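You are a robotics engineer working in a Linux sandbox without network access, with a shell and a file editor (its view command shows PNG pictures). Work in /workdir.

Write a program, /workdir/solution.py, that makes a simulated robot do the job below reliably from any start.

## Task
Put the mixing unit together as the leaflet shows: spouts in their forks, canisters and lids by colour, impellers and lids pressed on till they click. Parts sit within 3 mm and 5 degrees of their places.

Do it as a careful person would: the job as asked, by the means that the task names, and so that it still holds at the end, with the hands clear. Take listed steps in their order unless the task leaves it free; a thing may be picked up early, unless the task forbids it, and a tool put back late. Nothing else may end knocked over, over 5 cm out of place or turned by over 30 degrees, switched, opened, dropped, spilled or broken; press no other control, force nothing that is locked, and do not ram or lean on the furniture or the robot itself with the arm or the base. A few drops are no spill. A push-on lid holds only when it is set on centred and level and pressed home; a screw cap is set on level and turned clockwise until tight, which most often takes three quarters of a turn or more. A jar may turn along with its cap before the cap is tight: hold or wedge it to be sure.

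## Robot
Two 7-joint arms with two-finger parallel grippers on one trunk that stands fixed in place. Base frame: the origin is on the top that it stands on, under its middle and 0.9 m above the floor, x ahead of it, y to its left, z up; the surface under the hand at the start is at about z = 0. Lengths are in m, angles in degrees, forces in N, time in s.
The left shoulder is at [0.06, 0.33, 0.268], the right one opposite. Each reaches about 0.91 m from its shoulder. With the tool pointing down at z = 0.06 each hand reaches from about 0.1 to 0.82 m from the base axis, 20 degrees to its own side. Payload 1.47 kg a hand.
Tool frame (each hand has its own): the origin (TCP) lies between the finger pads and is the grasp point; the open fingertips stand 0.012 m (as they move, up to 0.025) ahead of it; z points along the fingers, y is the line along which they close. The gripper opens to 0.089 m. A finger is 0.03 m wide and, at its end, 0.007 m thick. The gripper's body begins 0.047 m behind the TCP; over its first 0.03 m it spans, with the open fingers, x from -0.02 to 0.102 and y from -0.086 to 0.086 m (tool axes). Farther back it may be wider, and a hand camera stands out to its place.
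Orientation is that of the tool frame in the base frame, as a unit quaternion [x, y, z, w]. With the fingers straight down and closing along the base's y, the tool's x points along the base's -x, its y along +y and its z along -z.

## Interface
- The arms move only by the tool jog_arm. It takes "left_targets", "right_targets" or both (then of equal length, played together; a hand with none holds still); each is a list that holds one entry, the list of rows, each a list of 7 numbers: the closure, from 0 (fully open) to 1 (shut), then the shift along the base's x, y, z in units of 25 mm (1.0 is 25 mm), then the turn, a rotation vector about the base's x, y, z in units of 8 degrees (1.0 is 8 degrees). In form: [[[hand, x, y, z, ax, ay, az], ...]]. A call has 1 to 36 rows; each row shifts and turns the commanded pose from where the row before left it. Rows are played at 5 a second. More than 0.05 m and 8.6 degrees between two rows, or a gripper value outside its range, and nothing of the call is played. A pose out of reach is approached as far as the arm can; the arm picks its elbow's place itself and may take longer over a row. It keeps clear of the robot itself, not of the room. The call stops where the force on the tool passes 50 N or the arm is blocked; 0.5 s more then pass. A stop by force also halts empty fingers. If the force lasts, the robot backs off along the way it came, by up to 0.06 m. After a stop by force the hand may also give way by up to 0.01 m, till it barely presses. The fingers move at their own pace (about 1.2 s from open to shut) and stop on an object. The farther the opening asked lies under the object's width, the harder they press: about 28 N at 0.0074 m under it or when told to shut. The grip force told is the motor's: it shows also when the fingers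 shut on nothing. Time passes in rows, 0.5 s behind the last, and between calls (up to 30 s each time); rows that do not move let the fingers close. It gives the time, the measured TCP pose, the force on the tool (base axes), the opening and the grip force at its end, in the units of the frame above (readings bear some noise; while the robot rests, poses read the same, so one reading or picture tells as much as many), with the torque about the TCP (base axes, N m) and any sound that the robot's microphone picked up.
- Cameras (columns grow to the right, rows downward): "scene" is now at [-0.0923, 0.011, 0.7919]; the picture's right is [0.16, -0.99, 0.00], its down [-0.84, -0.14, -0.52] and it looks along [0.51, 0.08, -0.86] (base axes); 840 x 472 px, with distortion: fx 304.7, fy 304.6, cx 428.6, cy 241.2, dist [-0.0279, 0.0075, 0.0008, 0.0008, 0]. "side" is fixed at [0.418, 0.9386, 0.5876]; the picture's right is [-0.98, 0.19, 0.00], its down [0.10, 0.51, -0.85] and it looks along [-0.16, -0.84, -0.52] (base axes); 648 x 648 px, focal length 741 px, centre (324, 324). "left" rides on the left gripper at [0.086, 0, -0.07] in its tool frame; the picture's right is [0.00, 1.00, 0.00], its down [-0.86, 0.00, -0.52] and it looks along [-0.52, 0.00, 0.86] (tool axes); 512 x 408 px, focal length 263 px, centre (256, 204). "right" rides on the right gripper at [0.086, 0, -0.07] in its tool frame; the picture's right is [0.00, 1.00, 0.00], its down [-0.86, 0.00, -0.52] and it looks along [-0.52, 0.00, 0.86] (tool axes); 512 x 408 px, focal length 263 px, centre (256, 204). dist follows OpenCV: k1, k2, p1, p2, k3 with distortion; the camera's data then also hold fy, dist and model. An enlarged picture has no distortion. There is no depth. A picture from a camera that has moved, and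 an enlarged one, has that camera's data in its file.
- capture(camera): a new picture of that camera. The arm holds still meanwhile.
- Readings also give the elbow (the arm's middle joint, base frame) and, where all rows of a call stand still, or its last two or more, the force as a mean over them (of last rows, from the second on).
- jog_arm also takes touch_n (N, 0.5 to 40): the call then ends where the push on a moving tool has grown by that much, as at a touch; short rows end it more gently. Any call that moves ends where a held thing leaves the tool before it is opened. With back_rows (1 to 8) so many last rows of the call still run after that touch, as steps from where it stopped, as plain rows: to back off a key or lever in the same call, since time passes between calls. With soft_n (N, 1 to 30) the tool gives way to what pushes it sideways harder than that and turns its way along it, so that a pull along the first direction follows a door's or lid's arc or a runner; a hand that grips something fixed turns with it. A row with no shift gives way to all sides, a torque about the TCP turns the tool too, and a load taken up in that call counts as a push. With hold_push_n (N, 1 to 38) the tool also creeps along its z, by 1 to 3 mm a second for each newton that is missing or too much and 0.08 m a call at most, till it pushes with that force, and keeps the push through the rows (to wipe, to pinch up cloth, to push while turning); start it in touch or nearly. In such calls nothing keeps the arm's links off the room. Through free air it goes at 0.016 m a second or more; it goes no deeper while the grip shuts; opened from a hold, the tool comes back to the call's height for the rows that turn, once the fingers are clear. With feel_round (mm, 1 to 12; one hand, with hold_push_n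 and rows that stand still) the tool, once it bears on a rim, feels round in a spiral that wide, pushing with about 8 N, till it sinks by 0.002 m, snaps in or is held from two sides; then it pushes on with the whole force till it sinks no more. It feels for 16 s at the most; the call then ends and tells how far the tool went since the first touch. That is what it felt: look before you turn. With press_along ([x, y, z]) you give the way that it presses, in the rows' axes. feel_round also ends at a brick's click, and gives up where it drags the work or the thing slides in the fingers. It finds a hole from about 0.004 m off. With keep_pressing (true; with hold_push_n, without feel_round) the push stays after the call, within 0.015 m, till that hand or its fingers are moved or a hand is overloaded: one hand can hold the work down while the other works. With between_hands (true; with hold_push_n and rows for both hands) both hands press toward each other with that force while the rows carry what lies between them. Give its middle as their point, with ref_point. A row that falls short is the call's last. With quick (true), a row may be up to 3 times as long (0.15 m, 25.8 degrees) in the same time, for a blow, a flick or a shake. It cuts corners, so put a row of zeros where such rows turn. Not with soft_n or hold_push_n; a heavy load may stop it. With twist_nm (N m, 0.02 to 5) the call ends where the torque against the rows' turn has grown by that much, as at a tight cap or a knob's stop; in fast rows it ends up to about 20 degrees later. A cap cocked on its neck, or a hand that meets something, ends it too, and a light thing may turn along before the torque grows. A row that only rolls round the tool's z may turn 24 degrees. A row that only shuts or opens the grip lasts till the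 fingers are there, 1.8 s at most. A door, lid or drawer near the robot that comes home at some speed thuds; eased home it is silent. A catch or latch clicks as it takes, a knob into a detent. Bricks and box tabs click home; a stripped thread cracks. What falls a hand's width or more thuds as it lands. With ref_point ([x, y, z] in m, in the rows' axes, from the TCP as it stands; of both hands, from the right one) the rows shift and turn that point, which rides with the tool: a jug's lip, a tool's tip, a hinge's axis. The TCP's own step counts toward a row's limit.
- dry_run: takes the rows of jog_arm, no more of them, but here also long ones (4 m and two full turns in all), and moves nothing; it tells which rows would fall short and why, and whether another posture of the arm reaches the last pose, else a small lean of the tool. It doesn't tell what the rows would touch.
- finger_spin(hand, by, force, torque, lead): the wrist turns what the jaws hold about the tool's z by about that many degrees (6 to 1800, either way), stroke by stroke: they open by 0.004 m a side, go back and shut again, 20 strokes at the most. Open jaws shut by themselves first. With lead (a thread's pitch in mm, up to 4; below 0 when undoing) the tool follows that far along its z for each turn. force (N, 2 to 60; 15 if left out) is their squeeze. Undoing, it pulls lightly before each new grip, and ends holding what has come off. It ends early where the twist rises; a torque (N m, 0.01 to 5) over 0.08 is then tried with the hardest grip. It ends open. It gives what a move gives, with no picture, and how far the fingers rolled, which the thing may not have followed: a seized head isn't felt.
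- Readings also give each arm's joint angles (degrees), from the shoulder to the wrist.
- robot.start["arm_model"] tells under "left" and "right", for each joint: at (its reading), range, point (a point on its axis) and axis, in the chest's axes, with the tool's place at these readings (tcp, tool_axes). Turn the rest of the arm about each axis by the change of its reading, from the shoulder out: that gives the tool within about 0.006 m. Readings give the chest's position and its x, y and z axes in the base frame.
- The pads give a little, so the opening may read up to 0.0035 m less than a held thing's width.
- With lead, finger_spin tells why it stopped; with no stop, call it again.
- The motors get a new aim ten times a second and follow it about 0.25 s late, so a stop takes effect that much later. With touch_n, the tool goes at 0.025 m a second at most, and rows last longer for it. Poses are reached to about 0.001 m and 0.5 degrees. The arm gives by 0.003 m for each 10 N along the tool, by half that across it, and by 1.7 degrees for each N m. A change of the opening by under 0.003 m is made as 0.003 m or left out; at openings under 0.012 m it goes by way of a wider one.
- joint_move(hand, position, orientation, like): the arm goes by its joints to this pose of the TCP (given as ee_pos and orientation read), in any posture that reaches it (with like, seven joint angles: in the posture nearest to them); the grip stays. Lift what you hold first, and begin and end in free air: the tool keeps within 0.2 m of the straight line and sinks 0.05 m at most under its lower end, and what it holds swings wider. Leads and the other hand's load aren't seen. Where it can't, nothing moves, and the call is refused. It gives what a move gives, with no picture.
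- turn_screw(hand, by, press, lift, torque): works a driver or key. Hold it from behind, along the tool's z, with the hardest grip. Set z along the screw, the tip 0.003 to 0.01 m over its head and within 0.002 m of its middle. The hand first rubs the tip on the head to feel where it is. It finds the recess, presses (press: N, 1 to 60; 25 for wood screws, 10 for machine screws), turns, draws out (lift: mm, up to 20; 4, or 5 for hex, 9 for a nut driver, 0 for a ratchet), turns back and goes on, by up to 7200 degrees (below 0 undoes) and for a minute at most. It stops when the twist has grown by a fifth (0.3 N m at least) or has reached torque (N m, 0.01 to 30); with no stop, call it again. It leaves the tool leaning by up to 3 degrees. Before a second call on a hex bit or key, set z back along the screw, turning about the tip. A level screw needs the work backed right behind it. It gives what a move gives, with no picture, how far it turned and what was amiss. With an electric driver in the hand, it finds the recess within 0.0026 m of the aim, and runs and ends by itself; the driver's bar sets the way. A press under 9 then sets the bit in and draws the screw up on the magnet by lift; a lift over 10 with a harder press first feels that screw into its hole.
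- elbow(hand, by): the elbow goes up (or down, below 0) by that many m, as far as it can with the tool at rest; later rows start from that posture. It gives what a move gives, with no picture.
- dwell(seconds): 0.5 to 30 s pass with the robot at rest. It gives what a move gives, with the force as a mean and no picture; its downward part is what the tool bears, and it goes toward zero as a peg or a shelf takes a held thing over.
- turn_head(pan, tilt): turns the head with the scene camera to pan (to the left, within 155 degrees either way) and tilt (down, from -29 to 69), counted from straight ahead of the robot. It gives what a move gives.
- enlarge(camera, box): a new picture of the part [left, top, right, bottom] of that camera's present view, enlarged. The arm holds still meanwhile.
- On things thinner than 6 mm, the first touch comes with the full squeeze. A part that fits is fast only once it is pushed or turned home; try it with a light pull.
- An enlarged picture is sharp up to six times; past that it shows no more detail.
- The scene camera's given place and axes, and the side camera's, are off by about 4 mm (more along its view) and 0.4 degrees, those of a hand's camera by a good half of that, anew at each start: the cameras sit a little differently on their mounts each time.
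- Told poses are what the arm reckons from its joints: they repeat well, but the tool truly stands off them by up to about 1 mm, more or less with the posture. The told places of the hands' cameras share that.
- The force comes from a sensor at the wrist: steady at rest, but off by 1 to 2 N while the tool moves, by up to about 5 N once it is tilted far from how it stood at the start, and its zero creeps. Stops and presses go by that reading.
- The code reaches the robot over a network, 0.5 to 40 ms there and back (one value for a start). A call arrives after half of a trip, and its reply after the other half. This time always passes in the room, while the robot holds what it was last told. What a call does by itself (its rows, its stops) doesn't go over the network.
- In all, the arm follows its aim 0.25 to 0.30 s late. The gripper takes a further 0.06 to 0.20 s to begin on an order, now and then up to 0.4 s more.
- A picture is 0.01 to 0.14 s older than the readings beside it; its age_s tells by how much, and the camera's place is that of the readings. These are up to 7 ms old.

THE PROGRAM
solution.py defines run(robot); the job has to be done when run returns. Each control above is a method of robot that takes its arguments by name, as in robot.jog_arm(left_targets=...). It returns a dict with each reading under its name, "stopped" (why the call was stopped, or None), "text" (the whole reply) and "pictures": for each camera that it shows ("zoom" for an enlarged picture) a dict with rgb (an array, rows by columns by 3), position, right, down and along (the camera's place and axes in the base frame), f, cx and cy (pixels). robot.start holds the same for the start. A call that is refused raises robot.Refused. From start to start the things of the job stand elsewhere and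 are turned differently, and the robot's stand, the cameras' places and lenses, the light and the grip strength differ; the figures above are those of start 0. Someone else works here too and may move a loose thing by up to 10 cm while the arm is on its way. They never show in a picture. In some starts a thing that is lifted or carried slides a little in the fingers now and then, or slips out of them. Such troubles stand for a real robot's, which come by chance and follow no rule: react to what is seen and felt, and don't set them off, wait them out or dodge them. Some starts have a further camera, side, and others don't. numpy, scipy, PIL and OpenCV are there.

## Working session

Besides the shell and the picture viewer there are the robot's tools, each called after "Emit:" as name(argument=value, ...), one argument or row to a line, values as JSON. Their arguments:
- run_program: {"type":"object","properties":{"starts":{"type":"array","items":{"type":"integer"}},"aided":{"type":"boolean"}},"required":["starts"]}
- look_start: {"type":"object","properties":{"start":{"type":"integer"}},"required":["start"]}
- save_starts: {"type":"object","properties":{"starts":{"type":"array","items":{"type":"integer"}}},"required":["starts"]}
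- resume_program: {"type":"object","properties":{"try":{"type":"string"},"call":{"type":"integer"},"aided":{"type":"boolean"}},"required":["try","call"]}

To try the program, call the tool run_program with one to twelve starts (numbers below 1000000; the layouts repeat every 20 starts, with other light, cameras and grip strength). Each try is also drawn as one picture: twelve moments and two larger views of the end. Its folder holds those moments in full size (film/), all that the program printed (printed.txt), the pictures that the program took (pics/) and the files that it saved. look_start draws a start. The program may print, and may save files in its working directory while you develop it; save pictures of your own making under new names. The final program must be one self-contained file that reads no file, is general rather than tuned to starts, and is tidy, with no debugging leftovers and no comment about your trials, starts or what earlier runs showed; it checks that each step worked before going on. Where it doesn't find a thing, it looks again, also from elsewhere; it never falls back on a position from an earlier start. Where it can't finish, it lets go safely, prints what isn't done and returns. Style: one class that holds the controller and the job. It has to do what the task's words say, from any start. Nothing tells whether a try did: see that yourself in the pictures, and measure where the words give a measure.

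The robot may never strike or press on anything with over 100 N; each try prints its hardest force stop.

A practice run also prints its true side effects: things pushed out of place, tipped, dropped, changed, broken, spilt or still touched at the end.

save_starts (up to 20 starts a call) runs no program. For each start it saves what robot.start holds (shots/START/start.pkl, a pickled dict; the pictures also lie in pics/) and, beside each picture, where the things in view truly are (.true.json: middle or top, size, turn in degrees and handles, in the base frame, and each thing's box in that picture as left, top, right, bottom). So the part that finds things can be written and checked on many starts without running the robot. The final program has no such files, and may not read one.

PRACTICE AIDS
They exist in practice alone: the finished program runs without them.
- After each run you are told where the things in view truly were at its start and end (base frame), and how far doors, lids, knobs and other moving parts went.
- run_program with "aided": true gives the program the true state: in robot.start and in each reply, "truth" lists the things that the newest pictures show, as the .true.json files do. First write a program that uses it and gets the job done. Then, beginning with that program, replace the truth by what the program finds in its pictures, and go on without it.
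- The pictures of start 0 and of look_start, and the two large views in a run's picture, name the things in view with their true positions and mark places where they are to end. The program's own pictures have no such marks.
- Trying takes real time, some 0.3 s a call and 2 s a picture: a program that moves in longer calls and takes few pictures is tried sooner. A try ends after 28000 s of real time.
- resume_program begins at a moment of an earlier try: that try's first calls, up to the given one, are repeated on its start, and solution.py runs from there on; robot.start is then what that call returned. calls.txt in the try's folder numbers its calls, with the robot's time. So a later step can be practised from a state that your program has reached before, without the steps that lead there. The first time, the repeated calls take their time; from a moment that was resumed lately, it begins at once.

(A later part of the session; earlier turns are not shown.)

```bash
cd /workdir && cat src/a_geometry.py src/b_models.py
```

```text
"""Assembles the drinks machine's mixing unit in the order that its leaflet shows.

Things are found by fitting 3D models of them to the edges in camera pictures. Each part is taken
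with a grip that clears its neighbours, measured again in the hand, brought over its seat with the
hand's camera, set down by touch, and checked before the next one is fetched.

Poses are 4x4 matrices in metres. A model's origin is the middle of its foot; +x is its front.
"""
import itertools
from types import SimpleNamespace

import cv2
import numpy as np
from scipy.ndimage import gaussian_filter
from scipy.optimize import least_squares
from scipy.spatial.transform import Rotation


# ---------------------------------------------------------------------------------------- poses

def shift(x=0.0, y=0.0, z=0.0):
    pose = np.eye(4)
    pose[:3, 3] = x, y, z
    return pose


def turn(axis, degrees):
    pose = np.eye(4)
    i, j = {"x": (1, 2), "y": (2, 0), "z": (0, 1)}[axis]
    pose[i, i] = pose[j, j] = np.cos(np.radians(degrees))
    pose[j, i] = np.sin(np.radians(degrees))
    pose[i, j] = -pose[j, i]
    return pose


def from_twist(twist):
    """The pose for three shifts and a rotation vector."""
    pose = shift(*twist[:3])
    pose[:3, :3] = Rotation.from_rotvec(twist[3:]).as_matrix()
    return pose


def to_twist(pose):
    return np.r_[pose[:3, 3], Rotation.from_matrix(pose[:3, :3]).as_rotvec()]


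def inverse(pose):
    return np.linalg.inv(pose)


def apply(pose, points):
    return np.asarray(points) @ pose[:3, :3].T + pose[:3, 3]


def apply_each(poses, points):
    poses = np.reshape(poses, (-1, 4, 4))
    return points @ poses[:, :3, :3].transpose(0, 2, 1) + poses[:, None, :3, 3]


def unit(vectors):
    return vectors / np.maximum(np.linalg.norm(vectors, axis=-1, keepdims=True), 1e-12)


def wrap(degrees, period=360.0):
    return (degrees + period / 2) % period - period / 2


def heading(pose):
    return np.degrees(np.arctan2(pose[1, 0], pose[0, 0]))


def tilt(pose):
    return np.degrees(np.arccos(np.clip(pose[2, 2], -1, 1)))


def distance(a, b):
    return np.linalg.norm(a[:3, 3] - b[:3, 3])


# --------------------------------------------------------------------------------------- meshes

def circle(radius, z, count=48):
    angles = np.arange(count) * 2 * np.pi / count
    return np.c_[radius * np.cos(angles), radius * np.sin(angles), np.full(count, z)]


def oblong(half_x, half_y, z, corner=0.0):
    """A rectangular ring, with rounded corners if a corner radius is given."""
    ring = []
    for quarter, signs in enumerate([(1, 1), (-1, 1), (-1, -1), (1, -1)]):
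        for angle in np.radians(90 * quarter + np.linspace(0, 90, 5 if corner else 1)):
            ring.append([signs[0] * (half_x - corner) + corner * np.cos(angle),
                         signs[1] * (half_y - corner) + corner * np.sin(angle), z])
    return np.array(ring)


def loft(rings, paint, pose=np.eye(4)):
    """A skin over rings (in mm) that run from the foot up the outside and down the inside.

    paint names one colour, or one for each band. Returns triangles and their colours."""
    paints = paint if isinstance(paint, list) else [paint] * (len(rings) - 1)
    triangles, colours = [], []
    for low, high, colour in zip(rings, rings[1:], paints):
        low_next, high_next = np.roll(low, -1, axis=0), np.roll(high, -1, axis=0)
        triangles += [np.stack([low, low_next, high_next], 1), np.stack([low, high_next, high], 1)]
        colours += [colour] * (2 * len(low))
    return apply(pose, np.concatenate(triangles) / 1000), colours


def lathe(profile, paint, pose=np.eye(4), count=48):
    return loft([circle(radius, z, count) for radius, z in profile], paint, pose)


def block(xs, ys, zs, paint):
    half_x, half_y = abs(xs[1] - xs[0]) / 2, abs(ys[1] - ys[0]) / 2
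    rings = [oblong(0, 0, zs[0]), oblong(half_x, half_y, zs[0]),
             oblong(half_x, half_y, zs[1]), oblong(0, 0, zs[1])]
    return loft(rings, paint, shift(np.mean(xs) / 1000, np.mean(ys) / 1000))


def mesh(*pieces, plain=()):
    """Joins lofts into a model. The plain ones hide what is behind them but give no edges."""
    triangles = np.concatenate([piece[0] for piece in pieces + tuple(plain)])
    colours = np.concatenate([piece[1] for piece in pieces + tuple(plain)])
    edged = np.arange(len(triangles)) < sum(len(piece[0]) for piece in pieces)
    normals = np.cross(triangles[:, 1] - triangles[:, 0], triangles[:, 2] - triangles[:, 0])
    areas = np.linalg.norm(normals, axis=1) / 2
    real = areas > 1e-11
    triangles, colours, areas, normals = triangles[real], colours[real], areas[real], unit(normals[real])
    owner = {}
    for face in np.flatnonzero(edged[real]):
        corners = [tuple(corner) for corner in np.round(triangles[face], 7)]
        owner.update({(corners[i - 1], corners[i]): face for i in range(3)})
    shared = [edge for edge in owner if edge[0] < edge[1] and edge[::-1] in owner]
    ends = np.array(shared).reshape(-1, 2, 3)
    sides = np.array([(owner[edge], owner[edge[::-1]]) for edge in shared], int).reshape(-1, 2)
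    bend = np.sum(normals[sides[:, 0]] * normals[sides[:, 1]], axis=1)
    sharp = (bend < 0.6) | (colours[sides[:, 0]] != colours[sides[:, 1]])
    useful = sharp | (bend < 0.9999)
    return SimpleNamespace(triangles=triangles, colours=colours, normals=normals, areas=areas,
                           ends=ends[useful], sides=sides[useful], sharp=sharp[useful])


def joined(things):
    """One model of several things as they stand, in the frame of the first."""
    pieces, count = [], 0
    for item in things:
        model, pose = item.model, inverse(things[0].pose) @ item.pose if pieces else np.eye(4)
        pieces.append(dict(vars(model), triangles=apply(pose, model.triangles), ends=apply(pose, model.ends),
                           normals=model.normals @ pose[:3, :3].T, sides=model.sides + count))
        count += len(model.triangles)
    return SimpleNamespace(**{key: np.concatenate([piece[key] for piece in pieces]) for key in pieces[0]})


# ------------------------------------------------------------------- the things (sizes in mm)

def at(x=0.0, y=0.0, z=0.0):
    return shift(x / 1000, y / 1000, z / 1000)


def spout(radius, start, bend, end_z, paint):
    """A pipe that runs from start to bend, both (x, z), and there turns down to end_z."""
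    section = circle(radius, 0, 16)
    pivot = shift(bend[0] - radius - 0.2, 0, bend[1] - radius - 0.2)
    frames = [shift(start[0], 0, start[1])]
    frames += [pivot @ turn("y", angle) @ shift(z=radius + 0.2) for angle in range(0, 91, 18)]
    frames += [shift(bend[0], 0, end_z) @ turn("y", 90)]
    rings = [apply(frame @ turn("y", 90), section) for frame in frames]
    return loft(rings + [np.tile([bend[0], 0, end_z], (16, 1))], paint)


def tub(profile, paint):
    """A closed body with rounded corners, from rings of (half x, half y, z, corner radius)."""
    ends = [(1e-3, 1e-3, ring[2], 1e-3) for ring in (profile[0], profile[-1])]
    return loft([oblong(*ring) for ring in [ends[0], *profile, ends[1]]], paint)


def fence(half_x, half_y, foot, knee, top, paint, pose):
    """A low wall with a lead-in that holds a part in its place."""
    profile = [(0, foot), (0, top), (2.2, knee), (2.2, foot), (0, foot)]
    return loft([oblong(half_x - inset, half_y - inset, z) for inset, z in profile], paint, pose)


def solid(half_x, half_y, low, high, corner=0.0, pose=np.eye(4)):
    """An upright prism with rounded corners, for keeping clear of things."""
    return (pose @ at(z=(low + high) / 2),
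            np.array([half_x, half_y, (high - low) / 2]) / 1000, corner / 1000)


def clearance(points, things):
    """How far each point is from the nearest of the things; below 0 inside one."""
    nearest = np.full(np.shape(points)[:-1], np.inf)
    for item in things:
        for frame, half, corner in item.solids:
            x, y, z = np.moveaxis(np.abs(apply(inverse(item.pose @ frame), points)) - half, -1, 0)
            nearest = np.minimum(nearest, beyond(beyond(x + corner, y + corner) - corner, z))
    return nearest


def beyond(a, b):
    """The signed distance from a square corner, given those from its two sides."""
    return np.hypot(np.maximum(a, 0), np.maximum(b, 0)) + np.minimum(np.maximum(a, b), 0)


def thing(kind, model, solids, colour, repeat, **more):
    """What is known of one thing.

    colour is the one it is searched by, repeat the turn in degrees after which it looks the same (0 if
    round), detail a model that tells it from look-alikes, and sure the match needed for that. A part
    also has its width in the grip, the height of the fingertips over its foot (both in mm), and the
    drop that is left to its seat where the fingers can go no lower."""
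    corners = np.unique(model.triangles.reshape(-1, 3).round(4), axis=0)
    middle = (corners.min(0) + corners.max(0)) / 2
    shown = model.areas * (model.colours == colour) * np.clip(model.normals[:, 2] + 0.1, 0, 1)
    item = SimpleNamespace(
        kind=kind, name=kind, model=model, detail=model, solids=solids, colour=colour, colours=[colour], repeat=repeat,
        bulk=np.array([*itertools.product(*map(np.linspace, corners.min(0), corners.max(0), (5, 7, 2)))]),
        corners=corners, height=corners[:, 2].max(), radius=np.linalg.norm(corners - middle, axis=1).max(),
        spot=np.average(model.triangles.mean(1), 0, shown), patch=0.35 * np.sqrt(shown.sum()),
        sure=0.45, spout=None, swing=86, drop=0.0, click=0.0, pose=None, mounted=False)
    vars(item).update(more)
    return item


def make_chassis():
    pieces = [block((-117.5, 117.5), (-97.4, 97.4), (3, 6.8), ""), fence(27.3, 78.4, 8.3, 11, 13.7, "black", at(88))]
    solids = [solid(118, 98, 0, 6), solid(27.7, 78.7, 0, 14, pose=at(88)),
              solid(34, 94, 0, 40, pose=at(20)), solid(50, 94, 0, 126, pose=at(-64))]
    for y, colour in ((-50, "green"), (50, "brown")):
        pieces += [lathe([(0, 40), (19, 40), (19, 45), (18.1, 48), (0, 48)], "white", at(18, y), 24),
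                   lathe([(2.95, 48), (2.95, 59), (1.95, 61), (0, 61)], "", at(18, y), 12),
                   fence(45.8, 29.4, 116.1, 120, 124.1, colour, at(-64, y)),
                   block((-105.2, -22.8), (y - 24.6, y + 24.6), (115.8, 116), colour)]
        solids += [solid(19, 19, 0, 48, 19, at(18, y)), solid(3, 3, 0, 61, 3, at(18, y)),
                   solid(4, 10.6, 0, 66, pose=at(50, y))]
        for side in (-1, 1):
            top = np.array([0, 1.4 * side, 0])
            rings = [oblong(4, 2.4, 40), oblong(4, 2.4, 59), oblong(4, 1, 66) + top, oblong(0, 0, 66) + top]
            pieces.append(loft(rings, "black", at(50, y + 8.15 * side)))
    plain = [block((-114, -14), (-94, 94), (6, 115.8), ""), block((-14, 54), (-94, 94), (6, 40), "black")]
    return thing("chassis", mesh(*pieces, plain=plain), solids, "green", 360, sure=0.3)


def make_leaflet():
    slope = at(96) @ turn("y", -28)
    triangles, colours = block((-3, 0), (-210, 210), (0, 300), "white")
    solids = [solid(3, 210, 0, 300, pose=slope), solid(50, 210, 0, 150, pose=at(-46))]
    return thing("leaflet", mesh((apply(slope, triangles), colours)), solids, "white", 360, sure=0.5)


def make_pan():
    profile = [(20, 71, 0, 1), (22, 73, 0, 2), (24, 75, 2, 4), (24, 75, 19.7, 4), (23.7, 74.7, 20, 3.7),
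               (22, 70, 19.8, 0.1), (23.5, 74, 19.5, 2)]
    body = loft([oblong(*ring) for ring in profile], ["black"] * 5 + [""])
    bars = [block((-22, 22), (y - 2, y + 2), (19.7, 19.8), "white") for y in range(-68, 69, 8)]
    grille = [block((-22, 22), (-71, 71), (0, 19.7), "grey")]
    return thing("pan", mesh(body, bars[0], bars[-1], plain=grille), [solid(24, 75, 0, 20)], "grey", 180,
                 sure=0.48, width=48, tips=13, waist=10, drop=0.013, detail=mesh(body, *bars, plain=grille))


def make_impeller():
    profile = [(0, 0), (15.4, 0), (15.4, 2.9), (6.8, 2.9), (6.8, 20.5), (6.45, 21.5), (5.5, 22), (0, 22)]
    solids = [solid(15.5, 15.5, 0, 5, 15.5), solid(7, 7, 0, 22, 7)]
    return thing("impeller", mesh(lathe(profile, "red")), solids, "red", 0,
                 sure=0.35, swing=18, width=14, tips=8, waist=14, drop=0.003, click=0.0015)


def spouted(body, pipe, step):
    """A model of a spout alone, with the turns that leave the body behind it looking the same."""
    return SimpleNamespace(model=mesh(pipe, plain=[(body[0], [""] * len(body[1]))]),
                           turns=sorted(range(-180, 180, step), key=abs))


def make_chamber():
    body = lathe([(19.6, 0), (23.6, 0), (23.6, 42), (19.6, 42), (19.6, 0)], "blue")
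    pipe = spout(4.85, (23, 19.3), (60, 17.7), 8, "blue")
    solids = [solid(23.6, 23.6, 0, 42, 23.6), solid(21, 5, 8, 24, pose=at(44))]
    return thing("chamber", mesh(body, pipe), solids, "blue", 360,
                 sure=0.35, width=47, tips=19, waist=21, spout=spouted(body, pipe, 4))


def make_funnel():
    profile = [(12, 0), (17, 0), (18.8, 3), (18.8, 8), (23.6, 8), (28, 22), (28, 38), (25, 38),
               (25, 22), (12, 8), (12, 0)]
    return thing("funnel", mesh(lathe(profile, "white")), [solid(28, 28, 0, 38, 28)], "white", 0,
                 sure=0.55, width=55, tips=18, waist=30)


def make_cover():
    profile = [(12, 0), (23, 0), (24.3, 2), (24.3, 6), (28, 6), (28, 16), (12, 16), (12, 0)]
    return thing("cover", mesh(lathe(profile, "black")), [solid(28, 28, 0, 16, 28)], "black", 0,
                 sure=0.4, width=55, tips=7, waist=11, drop=0.005)


def make_canister(colour):
    powder = "tan" if colour == "green" else "brown"
    profile = [(42.6, 26, z, 4.9) for z in (0, 15.4, 51.1, 70)] + [(40.6, 24, z, 3) for z in (70, 57.4)]
    body = tub(profile, ["", "", colour, "white", "white", "white", powder])
    pipe = spout(7.9, (42, 27.4), (83.5, 27.4), 17, "white")
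    solids = [solid(42.6, 26, 0, 70, 5), solid(25, 8, 17, 36, pose=at(67))]
    return thing("canister", mesh(body, pipe), solids, powder, 360, colours=[colour, powder],
                 width=52, tips=40, waist=35, spout=spouted(body, pipe, 180))


def make_lid(colour):
    edge = [(1.6, 6), (0.5, 6.5), (0, 7.6), (0, 13.4), (0.3, 14.7), (1.6, 15)]
    profile = [(39.5, 23, 0, 1), (39.5, 23, 6, 1)] + [(43.25 - e, 26.85 - e, z, 1.62 - e) for e, z in edge]
    return thing("lid", mesh(tub(profile, colour)), [solid(43.5, 27, 0, 15)], colour, 180,
                 sure=0.5, width=54, tips=6, waist=10.5, click=0.002)


def make_parts(chassis):
    """The parts in the leaflet's order, each with the thing that it rests on and its seat there."""
    pan = make_pan()
    pan.below, pan.seat = chassis, at(88, 0, 8)
    lanes = []
    for y, colour, drink in ((-50, "green", "tea"), (50, "brown", "coffee")):
        chamber, funnel, canister = make_chamber(), make_funnel(), make_canister(colour)
        lane = [(make_impeller(), chassis, at(18, y, 48)), (chamber, chassis, at(18, y, 40)),
                (funnel, chamber, at(z=34)), (make_cover(), funnel, at(z=32)),
                (canister, chassis, at(-64, y, 116)), (make_lid(colour), canister, at(z=64))]
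        for part, below, seat in lane:
            part.name, part.below, part.seat = f"{drink} {part.kind}", below, seat
        lanes.append([part for part, _, _ in lane])
    return [pan] + [part for pair in zip(*lanes) for part in pair]


def make_robot_base():
    """The arms' columns and the head's post, in the base frame."""
    solids = [solid(42, 42, 0, 100, 42), solid(75, 22, 0, 105, pose=at(10)), solid(50, 20, 0, 700, pose=at(-5))]
    columns = []
    for y in (-330, 330):
        solids.append(solid(47, 47, 0, 320, 47, at(60, y)))
        columns.append(lathe([(65, 0), (65, 12), (47, 12), (47, 170), (70, 220), (70, 320), (0, 320)],
                             "", at(60, y), 12))
    base = thing("robot", mesh(plain=columns), solids, "", 360)
    base.pose = np.eye(4)
    return base


# -------------------------------------------------------------------------------------- the hand

HANDS = ("left", "right")
SHOULDER = {"left": np.array([0.06, 0.33]), "right": np.array([0.06, -0.33])}
SIDE = {"left": 1, "right": -1}
WRIST = np.array([0, 0, -0.247])
ELBOW_HEIGHT = 0.51
FULL_GAP = 0.089
HOVER = 0.07
PLAY = 0.006
TRAY_FLOOR = 0.004
DOWN = turn("x", 180)
CAMERA = shift(0.086, 0, -0.0707) @ turn("y", -31.07) @ turn("z", 90)


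def fingertip(gap):
    """How far the fingertips stand ahead of the TCP at an opening."""
    return np.interp(gap * 1000, [0, 13, 31, 48.6, 62, 76, 89], [24.4, 25.2, 25.2, 23.4, 21.2, 17.3, 12.5]) / 1000


def finger_screen(gap):
    """The fingers as a model that hides things from the hand's camera."""
    pad, tip = gap * 500 + 0.8, fingertip(gap) * 1000
    pieces = []
    for side in (-1, 1):
        pieces += [block((-17, 17), (side * pad, side * (pad + 8)), (tip - 43, tip + 1), ""),
                   block((-9, 9), (side * pad, side * (pad + 15)), (tip - 43, tip - 9), ""),
                   block((-16, 16), (side * pad, side * (pad + 20)), (tip - 75, tip - 40), ""),
                   block((-8, 8), (side * pad, side * (pad + 50)), (tip - 75, tip - 48), "")]
    return mesh(plain=pieces)


def hand_points(gap):
    """Points on the outside of the hand, in the tool frame."""
    pad, tip = gap * 500, fingertip(gap) * 1000
    knuckle = [np.interp(gap * 1000, (13, 56, 89), values) for values in ((59, 76, 87), (-44, -55, -70))]
    sheets = [((-16, -8, 0, 8, 16), (pad, tip), (pad + 7.5, tip), 2),
              ((-16, 16), (pad + 7.5, tip), (pad + 7.5, tip - 42), 5),
              ((-8, 8), (pad + 14, tip - 10), (pad + 14, tip - 42), 4),
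              ((-8, 8), (pad + 14, tip - 42), knuckle, 6),
              ((-24, 0, 24), (8, -47), (53, -47), 4),
              ((-57, -30, 30), (20, -83), (20, -120), 2),
              ((76, 92, 108), (14, -66), (14, -100), 2),
              ((-35, 35), (35, -150), (35, -290), 5)]
    return np.array([(x, side * y, z) for xs, start, end, count in sheets
                     for x in xs for y, z in np.linspace(start, end, count) for side in (-1, 1)]) / 1000


def grips(part):
    """Ways to hold a part: the tool's pose in the part's frame, and a cost for being unusual."""
    spins = {"pan": (90,), "canister": (0, 180), "chamber": (0, 180, -20, 20, 160, 200, -40, 40)}
    offsets = {"pan": (0, -22, 22, -56, 56, -69, 69), "canister": (0, -15, 15), "lid": (0, -12, 12)}
    for spin, offset, lean in itertools.product(spins.get(part.kind, (0,)), offsets.get(part.kind, (0,)),
                                                (0, -12, 12, -24, 24, -36, 36)):
        corner = np.sign(lean) * max(2, 16 - 0.6 * abs(lean))
        grip = (turn("z", spin) @ at(offset + corner, 0, part.tips) @ turn("y", lean)
                @ shift(-0.016 * np.sign(lean), 0, fingertip(part.width / 1000)) @ DOWN)
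        cost = max(lean / 8, -lean / 12) + abs(offset) / 15 + abs(wrap(spin, 180)) / 30
        yield grip, cost
        if abs(lean) == 24 and not offset:
            yield grip @ at(19 * np.sign(lean), 0, -2), cost + 3


def alike(part, pose, step=10):
    """The poses in which the part looks as it does in this one."""
    return np.array([pose @ turn("z", angle) for angle in range(0, 360, part.repeat or step)])


def misfit(part, pose):
    """How far any corner of the part is from where it would be in this pose, or in one that looks the same."""
    offsets = apply_each(alike(part, pose, 1), part.corners[::5]) - apply(part.pose, part.corners[::5])
    return np.linalg.norm(offsets, axis=2).max(1).min()


def polar(hand, tool):
    """The wrist's distance and bearing from the shoulder, and the hand's twist against that bearing."""
    x, y = apply(tool, WRIST)[:2] - SHOULDER[hand]
    bearing = np.degrees(np.arctan2(y, x))
    return np.hypot(x, y), bearing, wrap(heading(tool) - bearing)


def strain(hand, tool):
    """A cost for a pose near the ends of the arm's reach or of the wrist's turn."""
    radius, _, twist = polar(hand, tool)
    excess = [(abs(twist) - 120) / 28, (0.23 - radius) / 0.025, (radius - 0.5) / 0.1]
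    return radius + np.sum(np.maximum(excess, 0) ** 2) if 0.18 < radius < 0.7 else np.inf


def between(start, end, share):
    """The pose that share of the way from start to end."""
    return start @ from_twist(share * to_twist(inverse(start) @ end))


def sweep(hand, start, start_twist, end):
    """Poses from start to end that swing round the shoulder and never wind the wrist past its stop."""
    a, b = (np.array([*polar(hand, tool), apply(tool, WRIST)[2]]) for tool in (start, end))
    a[2] = start_twist
    leans = [turn("z", -heading(tool)) @ shift(*-tool[:3, 3]) @ tool for tool in (start, end)]
    count = max(abs(b[1] + b[2] - a[1] - a[2]) / 7.5, distance(start, end) / 0.04, 1)
    poses = []
    for share in np.linspace(0, 1, int(np.ceil(count)) + 1):
        radius, bearing, twist, height = a + share * (b - a)
        poses.append(shift(*SHOULDER[hand], height) @ turn("z", bearing) @ shift(radius) @ turn("z", twist)
                     @ between(*leans, share) @ shift(*-WRIST))
    return poses
```

```bash
cd /workdir && cat src/c_vision.py
```

```text
# --------------------------------------------------------------------------------------- vision

COLOURS = {  # hue in degrees, saturation in per cent, value
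    "red": ((-12, 9), (45, 100), (50, 255)),
    "brown": ((14, 23), (28, 62), (40, 200)),
    "tan": ((25, 35), (38, 56), (170, 255)),
    "yellow": ((39, 58), (52, 100), (90, 255)),
    "green": ((80, 150), (24, 100), (50, 255)),
    "blue": ((190, 230), (22, 100), (40, 255)),
    "white": ((-60, 300), (0, 22), (125, 255)),
    "grey": ((-60, 300), (0, 20), (0, 255)),
    "black": ((-60, 300), (0, 17), (0, 100)),
}
CELL = 0.004


def make_view(picture):
    """A picture with the pose of its camera (x right, y down, z along the view)."""
    pose = shift(*picture["position"])
    pose[:3, :3] = np.column_stack([picture["right"], picture["down"], picture["along"]])
    rgb = np.asarray(picture["rgb"], np.float32)
    return SimpleNamespace(rgb=cv2.GaussianBlur(rgb, (0, 0), 0.7), pose=pose, f=picture["f"],
                           centre=np.array([picture["cx"], picture["cy"]]) - 0.5,
                           size=np.array(rgb.shape[1::-1]), screens=[], layers={})


def project(view, points):
    local = apply(inverse(view.pose), points)
    return view.centre + view.f * local[..., :2] / np.maximum(local[..., 2:], 1e-4)


def sample(image, pixels):
    """Interpolated values of an image at a two-dimensional array of pixel positions."""
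    return cv2.remap(image, pixels.astype(np.float32), None, cv2.INTER_LINEAR,
                     borderMode=cv2.BORDER_REPLICATE)


def in_frame(view, points, margin=4):
    pixels = project(view, points)
    return np.all((pixels > margin) & (pixels < view.size - 1 - margin), axis=-1)


def unhidden(view, points, screens):
    """Which points are not behind any of the screens, things with a model and a pose."""
    seen = np.ones(len(points), bool)
    for screen in [*view.screens, *screens]:
        model, pose = screen.model, screen.pose
        local_eye = apply(inverse(pose), view.pose[:3, 3])
        corners = model.triangles - local_eye
        facing = np.einsum("ij,ij->i", unit(corners[:, 0]), model.normals) < -1e-3
        rays = apply(inverse(pose), points) - local_eye
        middle = corners.mean((0, 1))
        reach = np.linalg.norm(corners - middle, axis=2).max()
        near = np.flatnonzero(seen & (np.linalg.norm(np.cross(unit(rays), middle), axis=1) < reach))
        if len(near) and facing.any():
            rays = (rays[near] - 0.0005 * unit(rays[near])).astype(np.float32)
            a, b, c = rays @ np.linalg.inv(corners[facing]).astype(np.float32).transpose(2, 1, 0)
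            seen[near] = ~np.any((a > 0) & (b > 0) & (c > 0) & (a + b + c > 1), axis=1)
    return seen


def outline(view, model, pose, screens=(), count=400):
    """Points on the creases and silhouettes that the view should show.

    Each has its pixel, the normal there, the colour (if any) that begins on that side, and a weight
    that lets the short sides of a thing count nearly as much as the long ones."""
    eye = apply(inverse(pose), view.pose[:3, 3])
    facing = np.einsum("ij,ij->i", eye - model.triangles[:, 0], model.normals)[model.sides]
    shown = np.flatnonzero((facing.max(1) > 0) & (model.sharp | (facing.min(1) <= 0)))
    ends = apply(pose, model.ends[shown])
    rays = unit(ends - view.pose[:3, 3])
    run = np.r_[0, np.cumsum(view.f * np.linalg.norm(rays[:, 1] - rays[:, 0], axis=1))]
    place = np.interp(np.arange(0.5, run[-1], 1.5), run, np.arange(len(run)))
    edge = place.astype(int)
    along = ends[edge, 1] - ends[edge, 0]
    points = ends[edge, 0] + (place - edge)[:, None] * along
    keep = np.flatnonzero(in_frame(view, points))
    stride = max(1, len(keep) // count)
    keep = keep[::stride]
    keep = keep[unhidden(view, points[keep], [SimpleNamespace(model=model, pose=pose), *screens])]
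    points, along, edge = points[keep], along[keep], shown[edge[keep]]
    side = facing[edge].argmax(1)
    near, far = (model.colours[model.sides[edge, which]] for which in (side, 1 - side))
    pixels = project(view, points)
    normals = unit(project(view, points + 1e-4 * unit(along)) - pixels)[:, ::-1] * np.outer(1 - 2 * side, (1, -1))
    weights = 1 / (np.sum(normals @ normals.T > 0.8, axis=1) + 0.15 * len(points))
    return SimpleNamespace(points=points, pixels=pixels, normals=normals, weights=weights / weights.sum(),
                           colours=np.where((near != far) | (facing[edge].min(1) <= 0), near, ""),
                           length=stride * len(points))


def nearest_edges(view, edges, reach):
    """How far along each normal the picture has an edge, and how clear (0 to 1) that edge is.

    If the colour that is named for it begins somewhere near, other edges count for less."""
    window = np.ceil(max(reach, 0.005 / metres_per_pixel(view, edges.points.mean(0))))
    steps = np.arange(-window - 2, window + 3)
    lines = edges.pixels[:, None] + steps[:, None] * edges.normals[:, None]
    tangents = edges.normals[:, None, ::-1] * (1, -1)
    profile = np.mean([sample(view.rgb, lines + k * tangents) for k in (-1.5, 0, 1.5)], axis=0)
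    slope = np.linalg.norm(profile[:, 2:] - profile[:, :-2], axis=2)
    slope /= 0.04 * (profile[:, 1:-1].mean(2) + 60)
    before, here, after = slope[:, :-2], slope[:, 1:-1], slope[:, 2:]
    clarity = np.clip((here - 0.7) / 2, 0, 1) * (here >= before) * (here > after)
    match = colour_match(profile, edges.colours, True)
    border = 0.25 + match[:, 4:] * (1 - match[:, :-4])
    clarity *= border / np.max(border * (clarity > 0.2), axis=1, keepdims=True).clip(border)
    offsets = steps[2:-2] + np.clip((after - before) / (4 * here - 2 * before - 2 * after + 1e-6), -1, 1)
    clarity *= np.abs(offsets) < reach + 1
    best = np.argmax(clarity * np.sqrt(here) * np.exp(-1.5 * (offsets / reach) ** 2), axis=1)
    rows = np.arange(len(best))
    return offsets[rows, best], clarity[rows, best]


def surface(view, model, pose, screens=(), count=150):
    """Points on the painted faces that the view should show, with their colours."""
    sight = unit(apply(inverse(pose), view.pose[:3, 3]) - model.triangles.mean(1))
    share = model.areas * np.clip(np.sum(sight * model.normals, axis=1), 0, 1) ** 2 * (model.colours != "")
    random = np.random.default_rng(0)
    faces = random.choice(len(share), count, p=share / share.sum())
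    points = apply(pose, np.einsum("ij,ijk->ik", random.dirichlet([1] * 3, count), model.triangles[faces]))
    seen = in_frame(view, points)
    seen &= unhidden(view, points, [SimpleNamespace(model=model, pose=pose), *screens])
    return points[seen], model.colours[faces[seen]]


def layers(view, scale):
    """The picture reduced by a whole factor: maps of edge direction and of each colour."""
    if scale not in view.layers:
        width, height = view.size // scale
        rgb = cv2.resize(view.rgb[:height * scale, :width * scale], (width, height), interpolation=cv2.INTER_AREA)
        across, down = (cv2.Sobel(rgb, cv2.CV_32F, dx, 1 - dx) / 4 for dx in (1, 0))
        doubled = np.sum((across + 1j * down) ** 2, axis=2)
        doubled /= np.abs(doubled) + (0.08 * (rgb.mean(2) + 60)) ** 2
        view.layers[scale] = {"edge": np.dstack([doubled.real, doubled.imag]), **colour_maps(rgb)}
    return view.layers[scale]


def colour_maps(rgb):
    """For each named colour, how well (0 to 1) each pixel matches it."""
    hue, saturation, value = cv2.split(cv2.cvtColor(rgb, cv2.COLOR_RGB2HSV))
    saturation = 100 * saturation * value / (value + 20)
    hue = wrap(hue - 120) + 120
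    maps = {}
    for colour, bands in COLOURS.items():
        maps[colour] = 1
        for channel, (low, high), fade in zip((hue, saturation, value), bands, (6, 12, 40)):
            maps[colour] *= np.clip(1 + np.minimum(channel - low, high - channel) / fade, 0, 1)
    return maps


def colour_match(rgb, colours, in_shade):
    """How well (0 to 1) the pixels in each row match the colour that is named for it."""
    match = np.zeros(rgb.shape[:2])
    for gain in (1, 2) if in_shade else (1,):
        for colour, fitness in colour_maps(np.minimum(gain * rgb, 255)).items():
            match = np.maximum(match, fitness * (colours == colour)[:, None])
    return match


def shaded(view, points):
    """Whether the points are so near that they lie in the hand's shade."""
    return np.linalg.norm(points.mean(0) - view.pose[:3, 3]) < 0.16


def metres_per_pixel(view, point):
    return max(apply(inverse(view.pose), point)[2], 0.03) / view.f


def likeness(view, item, pose, moves, grain, screens):
    """How well the item matches the picture, taken at a grain in metres, after each of the moves.

    A pose that shows more of the item counts for more."""
    edges = outline(view, item.model, pose, screens, 130)
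    spots, colours = surface(view, item.model, pose, screens, 50)
    if len(edges.points) < 15 or len(spots) < 5:
        return np.zeros(len(moves))
    scale = max(1, round(grain / metres_per_pixel(view, spots.mean(0))))
    maps = layers(view, scale)

    def under(image, points):
        local = apply(inverse(view.pose), points).T[:, :, None], (moves @ view.pose[:3, :3]).T[:, None]
        x, y, z = np.add(*map(np.float32, local))
        pixels = [np.float32(view.f / scale) * side / z + np.float32((middle + 0.5) / scale - 0.5)
                  for side, middle in zip((x, y), view.centre)]
        return cv2.remap(image, *pixels, cv2.INTER_NEAREST)

    expected = edges.weights * (edges.normals @ (1, -1j)) ** 2
    match = (np.complex64(expected) @ under(maps["edge"], edges.points).view(np.complex64)[..., 0]).real
    paint = sum(under(maps[colour], spots[colours == colour]).sum(0) for colour in set(colours)) / len(spots)
    return match * (1 - (0.3 if shaded(view, spots) else 0.9) * (1 - paint)) * edges.length ** 0.3


def slide(view, item, pose, radius, freedom, screens):
    """Shifts the item over a grid in its two freest directions. Returns the best match and the pose there."""
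    ways = freedom[:3, :3].T
    ways = unit(ways[np.argsort(np.linalg.norm(np.cross(ways, (pose - view.pose)[:3, 3]), axis=1))[1:]])
    grain = max(radius / 20, 0.0005)
    steps = np.arange(-int(radius / grain), int(radius / grain) + 1) * grain
    moves = np.dstack(np.meshgrid(steps, steps)).reshape(-1, 2) @ ways
    match = likeness(view, item, pose, moves, grain, screens)
    return match.max(), shift(*moves[match.argmax()] * match.any()) @ pose


def leeway(millimetres, degrees, frame=np.eye(4)):
    """How far a pose may be off, along and about the axes of a frame: one column for each way."""
    return np.kron(np.eye(2), frame[:3, :3]) * np.r_[np.divide(millimetres, 1000), np.radians(degrees)]


def nudged(item, pose, twist):
    """The pose after a twist, in base axes, about the item's middle."""
    middle = shift(*apply(pose, (0, 0, item.height / 2)))
    return middle @ from_twist(twist) @ inverse(middle) @ pose


def fit(views, item, poses_of, numbers, reaches, screens):
    """Adjusts numbers, each expected within about 1 of 0, till the item's edges lie on the pictures'.

    poses_of(numbers) gives the item's pose in each view; reaches are the search widths in mm."""
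    numbers = np.array(numbers, float)
    unity = np.eye(len(numbers))
    for reach in reaches:
        stiffness, pull = unity.copy(), -numbers
        variants = zip(*[poses_of(numbers + 1e-3 * step) for step in unity])
        for view, pose, others in zip(views, poses_of(numbers), variants):
            edges = outline(view, item.model, pose, screens, 600)
            if len(edges.points) < 10:
                continue
            width = max(2.5, reach / 1000 / metres_per_pixel(view, edges.points.mean(0)))
            offsets, clarity = nearest_edges(view, edges, width)
            moved = project(view, apply_each(others @ inverse(pose), edges.points)) - edges.pixels
            slopes = np.sum(moved * edges.normals, axis=2) / 1e-3
            weights = clarity / (1 + (offsets / width) ** 2) ** 2 / width ** 2 * min(1, 80 / len(offsets))
            stiffness += (slopes * weights) @ slopes.T
            pull += slopes @ (weights * offsets)
        numbers += np.linalg.solve(stiffness, pull)
    return numbers


def agreement(view, model, pose, screens, colour_share=0.45):
    """How much (0 to 1) of the model's edges and colours the picture bears out."""
    edges = outline(view, model, pose, screens)
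    if len(edges.points) < 30:
        return 0.0
    tolerance = max(1.0, 0.0003 / metres_per_pixel(view, edges.points.mean(0)))
    offsets, clarity = nearest_edges(view, edges, 2.5 * tolerance)
    spots, colours = surface(view, model, pose, screens, 300)
    paint = 0.0
    if len(spots) > 7:
        paint = colour_match(sample(view.rgb, project(view, spots)[:, None]), colours, shaded(view, spots)).mean()
    return (1 - colour_share * (1 - paint)) * edges.weights @ (np.sqrt(clarity) * (np.abs(offsets) < tolerance))


def refine(view, item, pose, freedom, screens):
    """The item's pose within a few mm of the given one, and how well it matches the picture."""
    numbers = fit([view], item, lambda n: [nudged(item, pose, freedom @ n)], np.zeros(6),
                  (3, 2.5, 2, 1.5, 1, 0.7, 0.5), screens)
    pose = nudged(item, pose, freedom @ numbers)
    return agreement(view, item.model, pose, screens), pose


def best(matches):
    return max(matches, key=lambda match: match[0], default=(0.0, None))


def register(view, item, guesses, radius, freedom, screens, tries=1):
    """The match and the pose of the item within a radius of one of the guesses."""
    swing = np.r_[0, 0, 0, max(freedom[3:, 3:].T, key=np.linalg.norm)]
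    rough = [slide(view, item, guess, radius, freedom, screens) for guess in guesses]
    matches = []
    for _, pose in sorted(rough, key=lambda match: -match[0])[:tries]:
        if radius > 0.012:
            _, pose = best(slide(view, item, nudged(item, pose, share * swing), 0.01, freedom, screens)
                           for share in (0, -0.5, 0.5, -1, 1))
        matches.append(refine(view, item, pose, freedom, screens))
    return best(matches)


def by_spout(view, item, pose, screens):
    """The pose, turned so that the spout lies where the picture shows one, or else where it is hidden."""
    def evidence(turned):
        shown = outline(view, item.spout.model, turned, screens).length * metres_per_pixel(view, pose[:3, 3])
        return max(slide(view, item.spout, turned, 0.001, np.eye(6), screens)[0], 0.6 * (shown < 0.03))

    return max((pose @ turn("z", angle) for angle in item.spout.turns), key=evidence)


def follow(view, item, radius, still, cases, screens):
    """The match and the pose of an item that may have stayed, within the freedom still, or have moved.

    Each case of moving has its freedom and its turns, and must match clearly better than those before."""
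    match = refine(view, item, item.pose, still, screens)
    for freedom, turns in cases:
        if match[0] < 0.75:
            guesses = [nudged(item, item.pose, np.r_[0, 0, 0, np.radians(swing)]) for swing in turns]
            other = register(view, item, [item.pose, *guesses], radius, freedom, screens, 4)
            if other[0] > match[0] + 0.1 + 4 * distance(match[1], other[1]):
                match = other
    return match


def from_above(view, colour, height):
    """A grid of points at a height over the bench, and how well each matches a colour in the view."""
    xs, ys = np.meshgrid(np.arange(-0.1, 0.9, CELL), np.arange(-0.8, 0.9, CELL))
    points = np.dstack([xs, ys, np.full_like(xs, height)])
    return points, sample(layers(view, 2)[colour], (project(view, points) - 0.5) / 2) * in_frame(view, points)


def find_trays(view, screens):
    """The yellow trays in the view, each with its pose, its area and a solid for the room over it."""
    points, yellow = from_above(view, "yellow", 0.008)
    mask = ((yellow > 0.5) & (clearance(points, screens) > 0.01)).astype(np.uint8)
    for operation, size in ((cv2.MORPH_OPEN, 2), (cv2.MORPH_CLOSE, 9)):
        mask = cv2.morphologyEx(mask, operation, np.ones((size, size), np.uint8))
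    trays = []
    for contour in cv2.findContours(mask, cv2.RETR_EXTERNAL, cv2.CHAIN_APPROX_SIMPLE)[0]:
        if cv2.contourArea(contour) * CELL ** 2 > 0.012:
            middle, size, angle = cv2.minAreaRect(contour)
            trays.append(SimpleNamespace(
                pose=shift(*points[0, 0, :2] + CELL * np.array(middle)) @ turn("z", angle), area=np.prod(size),
                solids=[solid(*500 * CELL * np.array(size), -500, 500)]))
    return trays


def seeds(view, item, height, screens):
    """Places at a height with a patch of the item's colour and size; those on a tray come first."""
    points, patch = from_above(view, item.colour, height)
    inner, outer = (cv2.GaussianBlur(patch, (0, 0), k * item.patch / CELL) for k in (1, 2.5))
    tray = cv2.GaussianBlur(from_above(view, "yellow", height)[1], (0, 0), 0.03 / CELL)
    score = (inner - 0.9 * outer) * (1 + 6 * tray) * in_frame(view, points)
    peaks = (score > 0.06) & (score == cv2.dilate(score, np.ones((9, 9), np.uint8)))
    points = points[peaks][np.argsort(-score[peaks])]
    return points[unhidden(view, points, screens) & (clearance(points, screens) > 0.004)]


def discover(view, item, screens, stance, place, radius):
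    """The best match of the item within a radius of a place; stance is how it stands, but for place and heading."""
    spot = apply(stance, item.spot)
    period = item.repeat if tilt(stance) < 1 else 360
    turns = np.arange(0, period or 1, min(12, np.degrees(0.012 / item.radius)))
    freedom = leeway((10, 10, 0), (0, 0, 5 * bool(period)))
    matches = []
    found = seeds(view, item, spot[2], screens)
    for seed in found[np.linalg.norm((found - place)[:, :2], axis=1) < radius][:8]:
        guesses = [shift(*seed) @ turn("z", angle) @ shift(*-spot) @ stance for angle in turns]
        score, pose = register(view, item, guesses, max(0.025, 0.6 * item.radius), freedom, screens)
        if item.spout and score > 0.3:
            score, pose = refine(view, item, by_spout(view, item, pose, screens), freedom, screens)
        if in_frame(view, apply(pose, item.corners)).mean() > 0.7 and clearance(apply(pose, item.spot), screens) > 0:
            matches.append((agreement(view, item.detail, pose, screens, 0.9), pose))
        if best(matches)[0] > item.sure + 0.2:
            break
    return best(matches)


def clumps(views, item, screens, place):
    """Points in the free space about a place at which the views all show the item's colours, the likeliest first."""
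    steps = np.arange(-0.22, 0.221, CELL)
    points = np.stack(np.meshgrid(place[0] + steps, place[1] + steps, np.arange(0.006, 0.28, CELL)), -1)
    room = clearance(points, screens)
    votes = (room > 0.003) & (np.minimum(room, points[..., 2]) < 2 * item.radius)
    for view in views:
        patch = np.max([layers(view, 2)[colour] for colour in item.colours], axis=0)
        pixels = (project(view, points.reshape(len(steps), -1, 3)) - 0.5) / 2
        votes = votes * (0.15 + sample(np.pad(patch[1:-1, 1:-1], 1), pixels).reshape(room.shape))
    votes = gaussian_filter(votes, 0.3 * item.radius / CELL, mode="constant") * (room > 0.003)
    found = []
    while len(found) < 12 and votes.max() > 0.01:
        found.append(points[np.unravel_index(votes.argmax(), votes.shape)])
        votes[np.linalg.norm(points - found[-1], axis=-1) < 0.9 * item.radius] = 0
    return found


def weigh(views, item, pose, screens):
    """Fits the item freely to all the views. Returns the evidence for it there, its match and its pose."""
    freedom = leeway((5, 5, 5), (5, 5, 5))
    for reaches in ((4, 3, 2.5, 2), (2, 1.5, 1, 0.7, 0.5)):
        numbers = fit(views, item, lambda n: [nudged(item, pose, freedom @ n)] * len(views), np.zeros(6), reaches, screens)
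        pose = nudged(item, pose, freedom @ numbers)
    lengths = np.array([outline(view, item.detail, pose, screens).length + 1 for view in views])
    score = np.average([agreement(view, item.detail, pose, screens, 0.7) for view in views], weights=lengths)
    corners = apply(pose, item.corners)
    room = min(clearance(corners, screens).min() / 3, corners[:, 2].min())
    return (score - 0.3) * lengths.sum() ** 0.8 * (-0.005 < room < 0.02), score, pose


def tumble(views, item, screens, middle):
    """Like weigh, for an item that lies anyhow about a point: tries many poses and varies the best ones."""
    random = np.random.default_rng(0)
    lattice = np.array([*itertools.product(range(-4, 5), repeat=3)])

    def settle(pose, grain):
        match = sum(likeness(view, item, pose, grain * lattice, grain, ()) for view in views)
        return match.max(), shift(*grain * lattice[match.argmax()]) @ pose

    poses = []
    for _ in range(400 if item.repeat else 100):
        stance = turn("x", random.choice([0, 90, 180])) @ turn("z", 90 * random.integers(4))
        slope = from_twist(np.r_[0, 0, 0, random.normal(0, random.choice([0, 0.4]), 3)])
        poses.append(shift(*middle) @ turn("z", random.uniform(0, 360)) @ slope @ stance @ shift(z=-item.height / 2))
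    for share, count in ((0.11, 24), (0.07, 16), (0.045, 10), (0.03, 4)):
        ranked = sorted((settle(pose, share * item.radius) for pose in poses), key=lambda match: -match[0])[:count]
        poses = [nudged(item, pose, np.r_[0, 0, 0, random.normal(0, spread * share, 3)])
                 for _, pose in ranked for spread in (0, 1, 1, 1.5, 1.5, 2)]
    pose = best(weigh(views, item, pose, screens) for _, pose in ranked)[2]
    waist = at(z=item.waist)
    poses = [pose, pose @ waist @ turn("x", 180) @ inverse(waist)]
    if item.spout:
        poses += [by_spout(view, item, pose, screens) for pose in poses for view in views]
    return best(weigh(views, item, pose, screens) for pose in poses)


def camera_error(views, item, seen, screens):
    """Reconciles the poses at which one camera saw a thing on the bench in several views.

    Returns the worst view's match, the camera's offset from its told pose, and the thing's pose."""
    mount, stand = leeway((3, 3, 3), (0.3, 0.3, 0.3)), leeway((10, 10, 0), (0, 0, 1))

    def poses_of(numbers):
        pose = nudged(item, seen[-1], stand @ numbers[6:])
        return [view.pose @ inverse(view.pose @ from_twist(mount @ numbers[:6])) @ pose for view in views]

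    def residuals(numbers):
        corners = item.corners[::20]
        errors = [project(view, apply(a, corners)) - project(view, apply(b, corners))
                  for view, a, b in zip(views, poses_of(numbers), seen)]
        return np.r_[np.ravel(errors) / 3, numbers]

    numbers = least_squares(residuals, np.zeros(12)).x
    numbers = fit(views, item, poses_of, numbers, (4, 4, 3, 3, 2.5, 2.5, 2, 2, 1.5, 1.5, 1, 1, 1, 1), screens)
    score = min(agreement(view, item.model, pose, screens) for view, pose in zip(views, poses_of(numbers)))
    return score, from_twist(mount @ numbers[:6]), nudged(item, seen[-1], stand @ numbers[6:])
```

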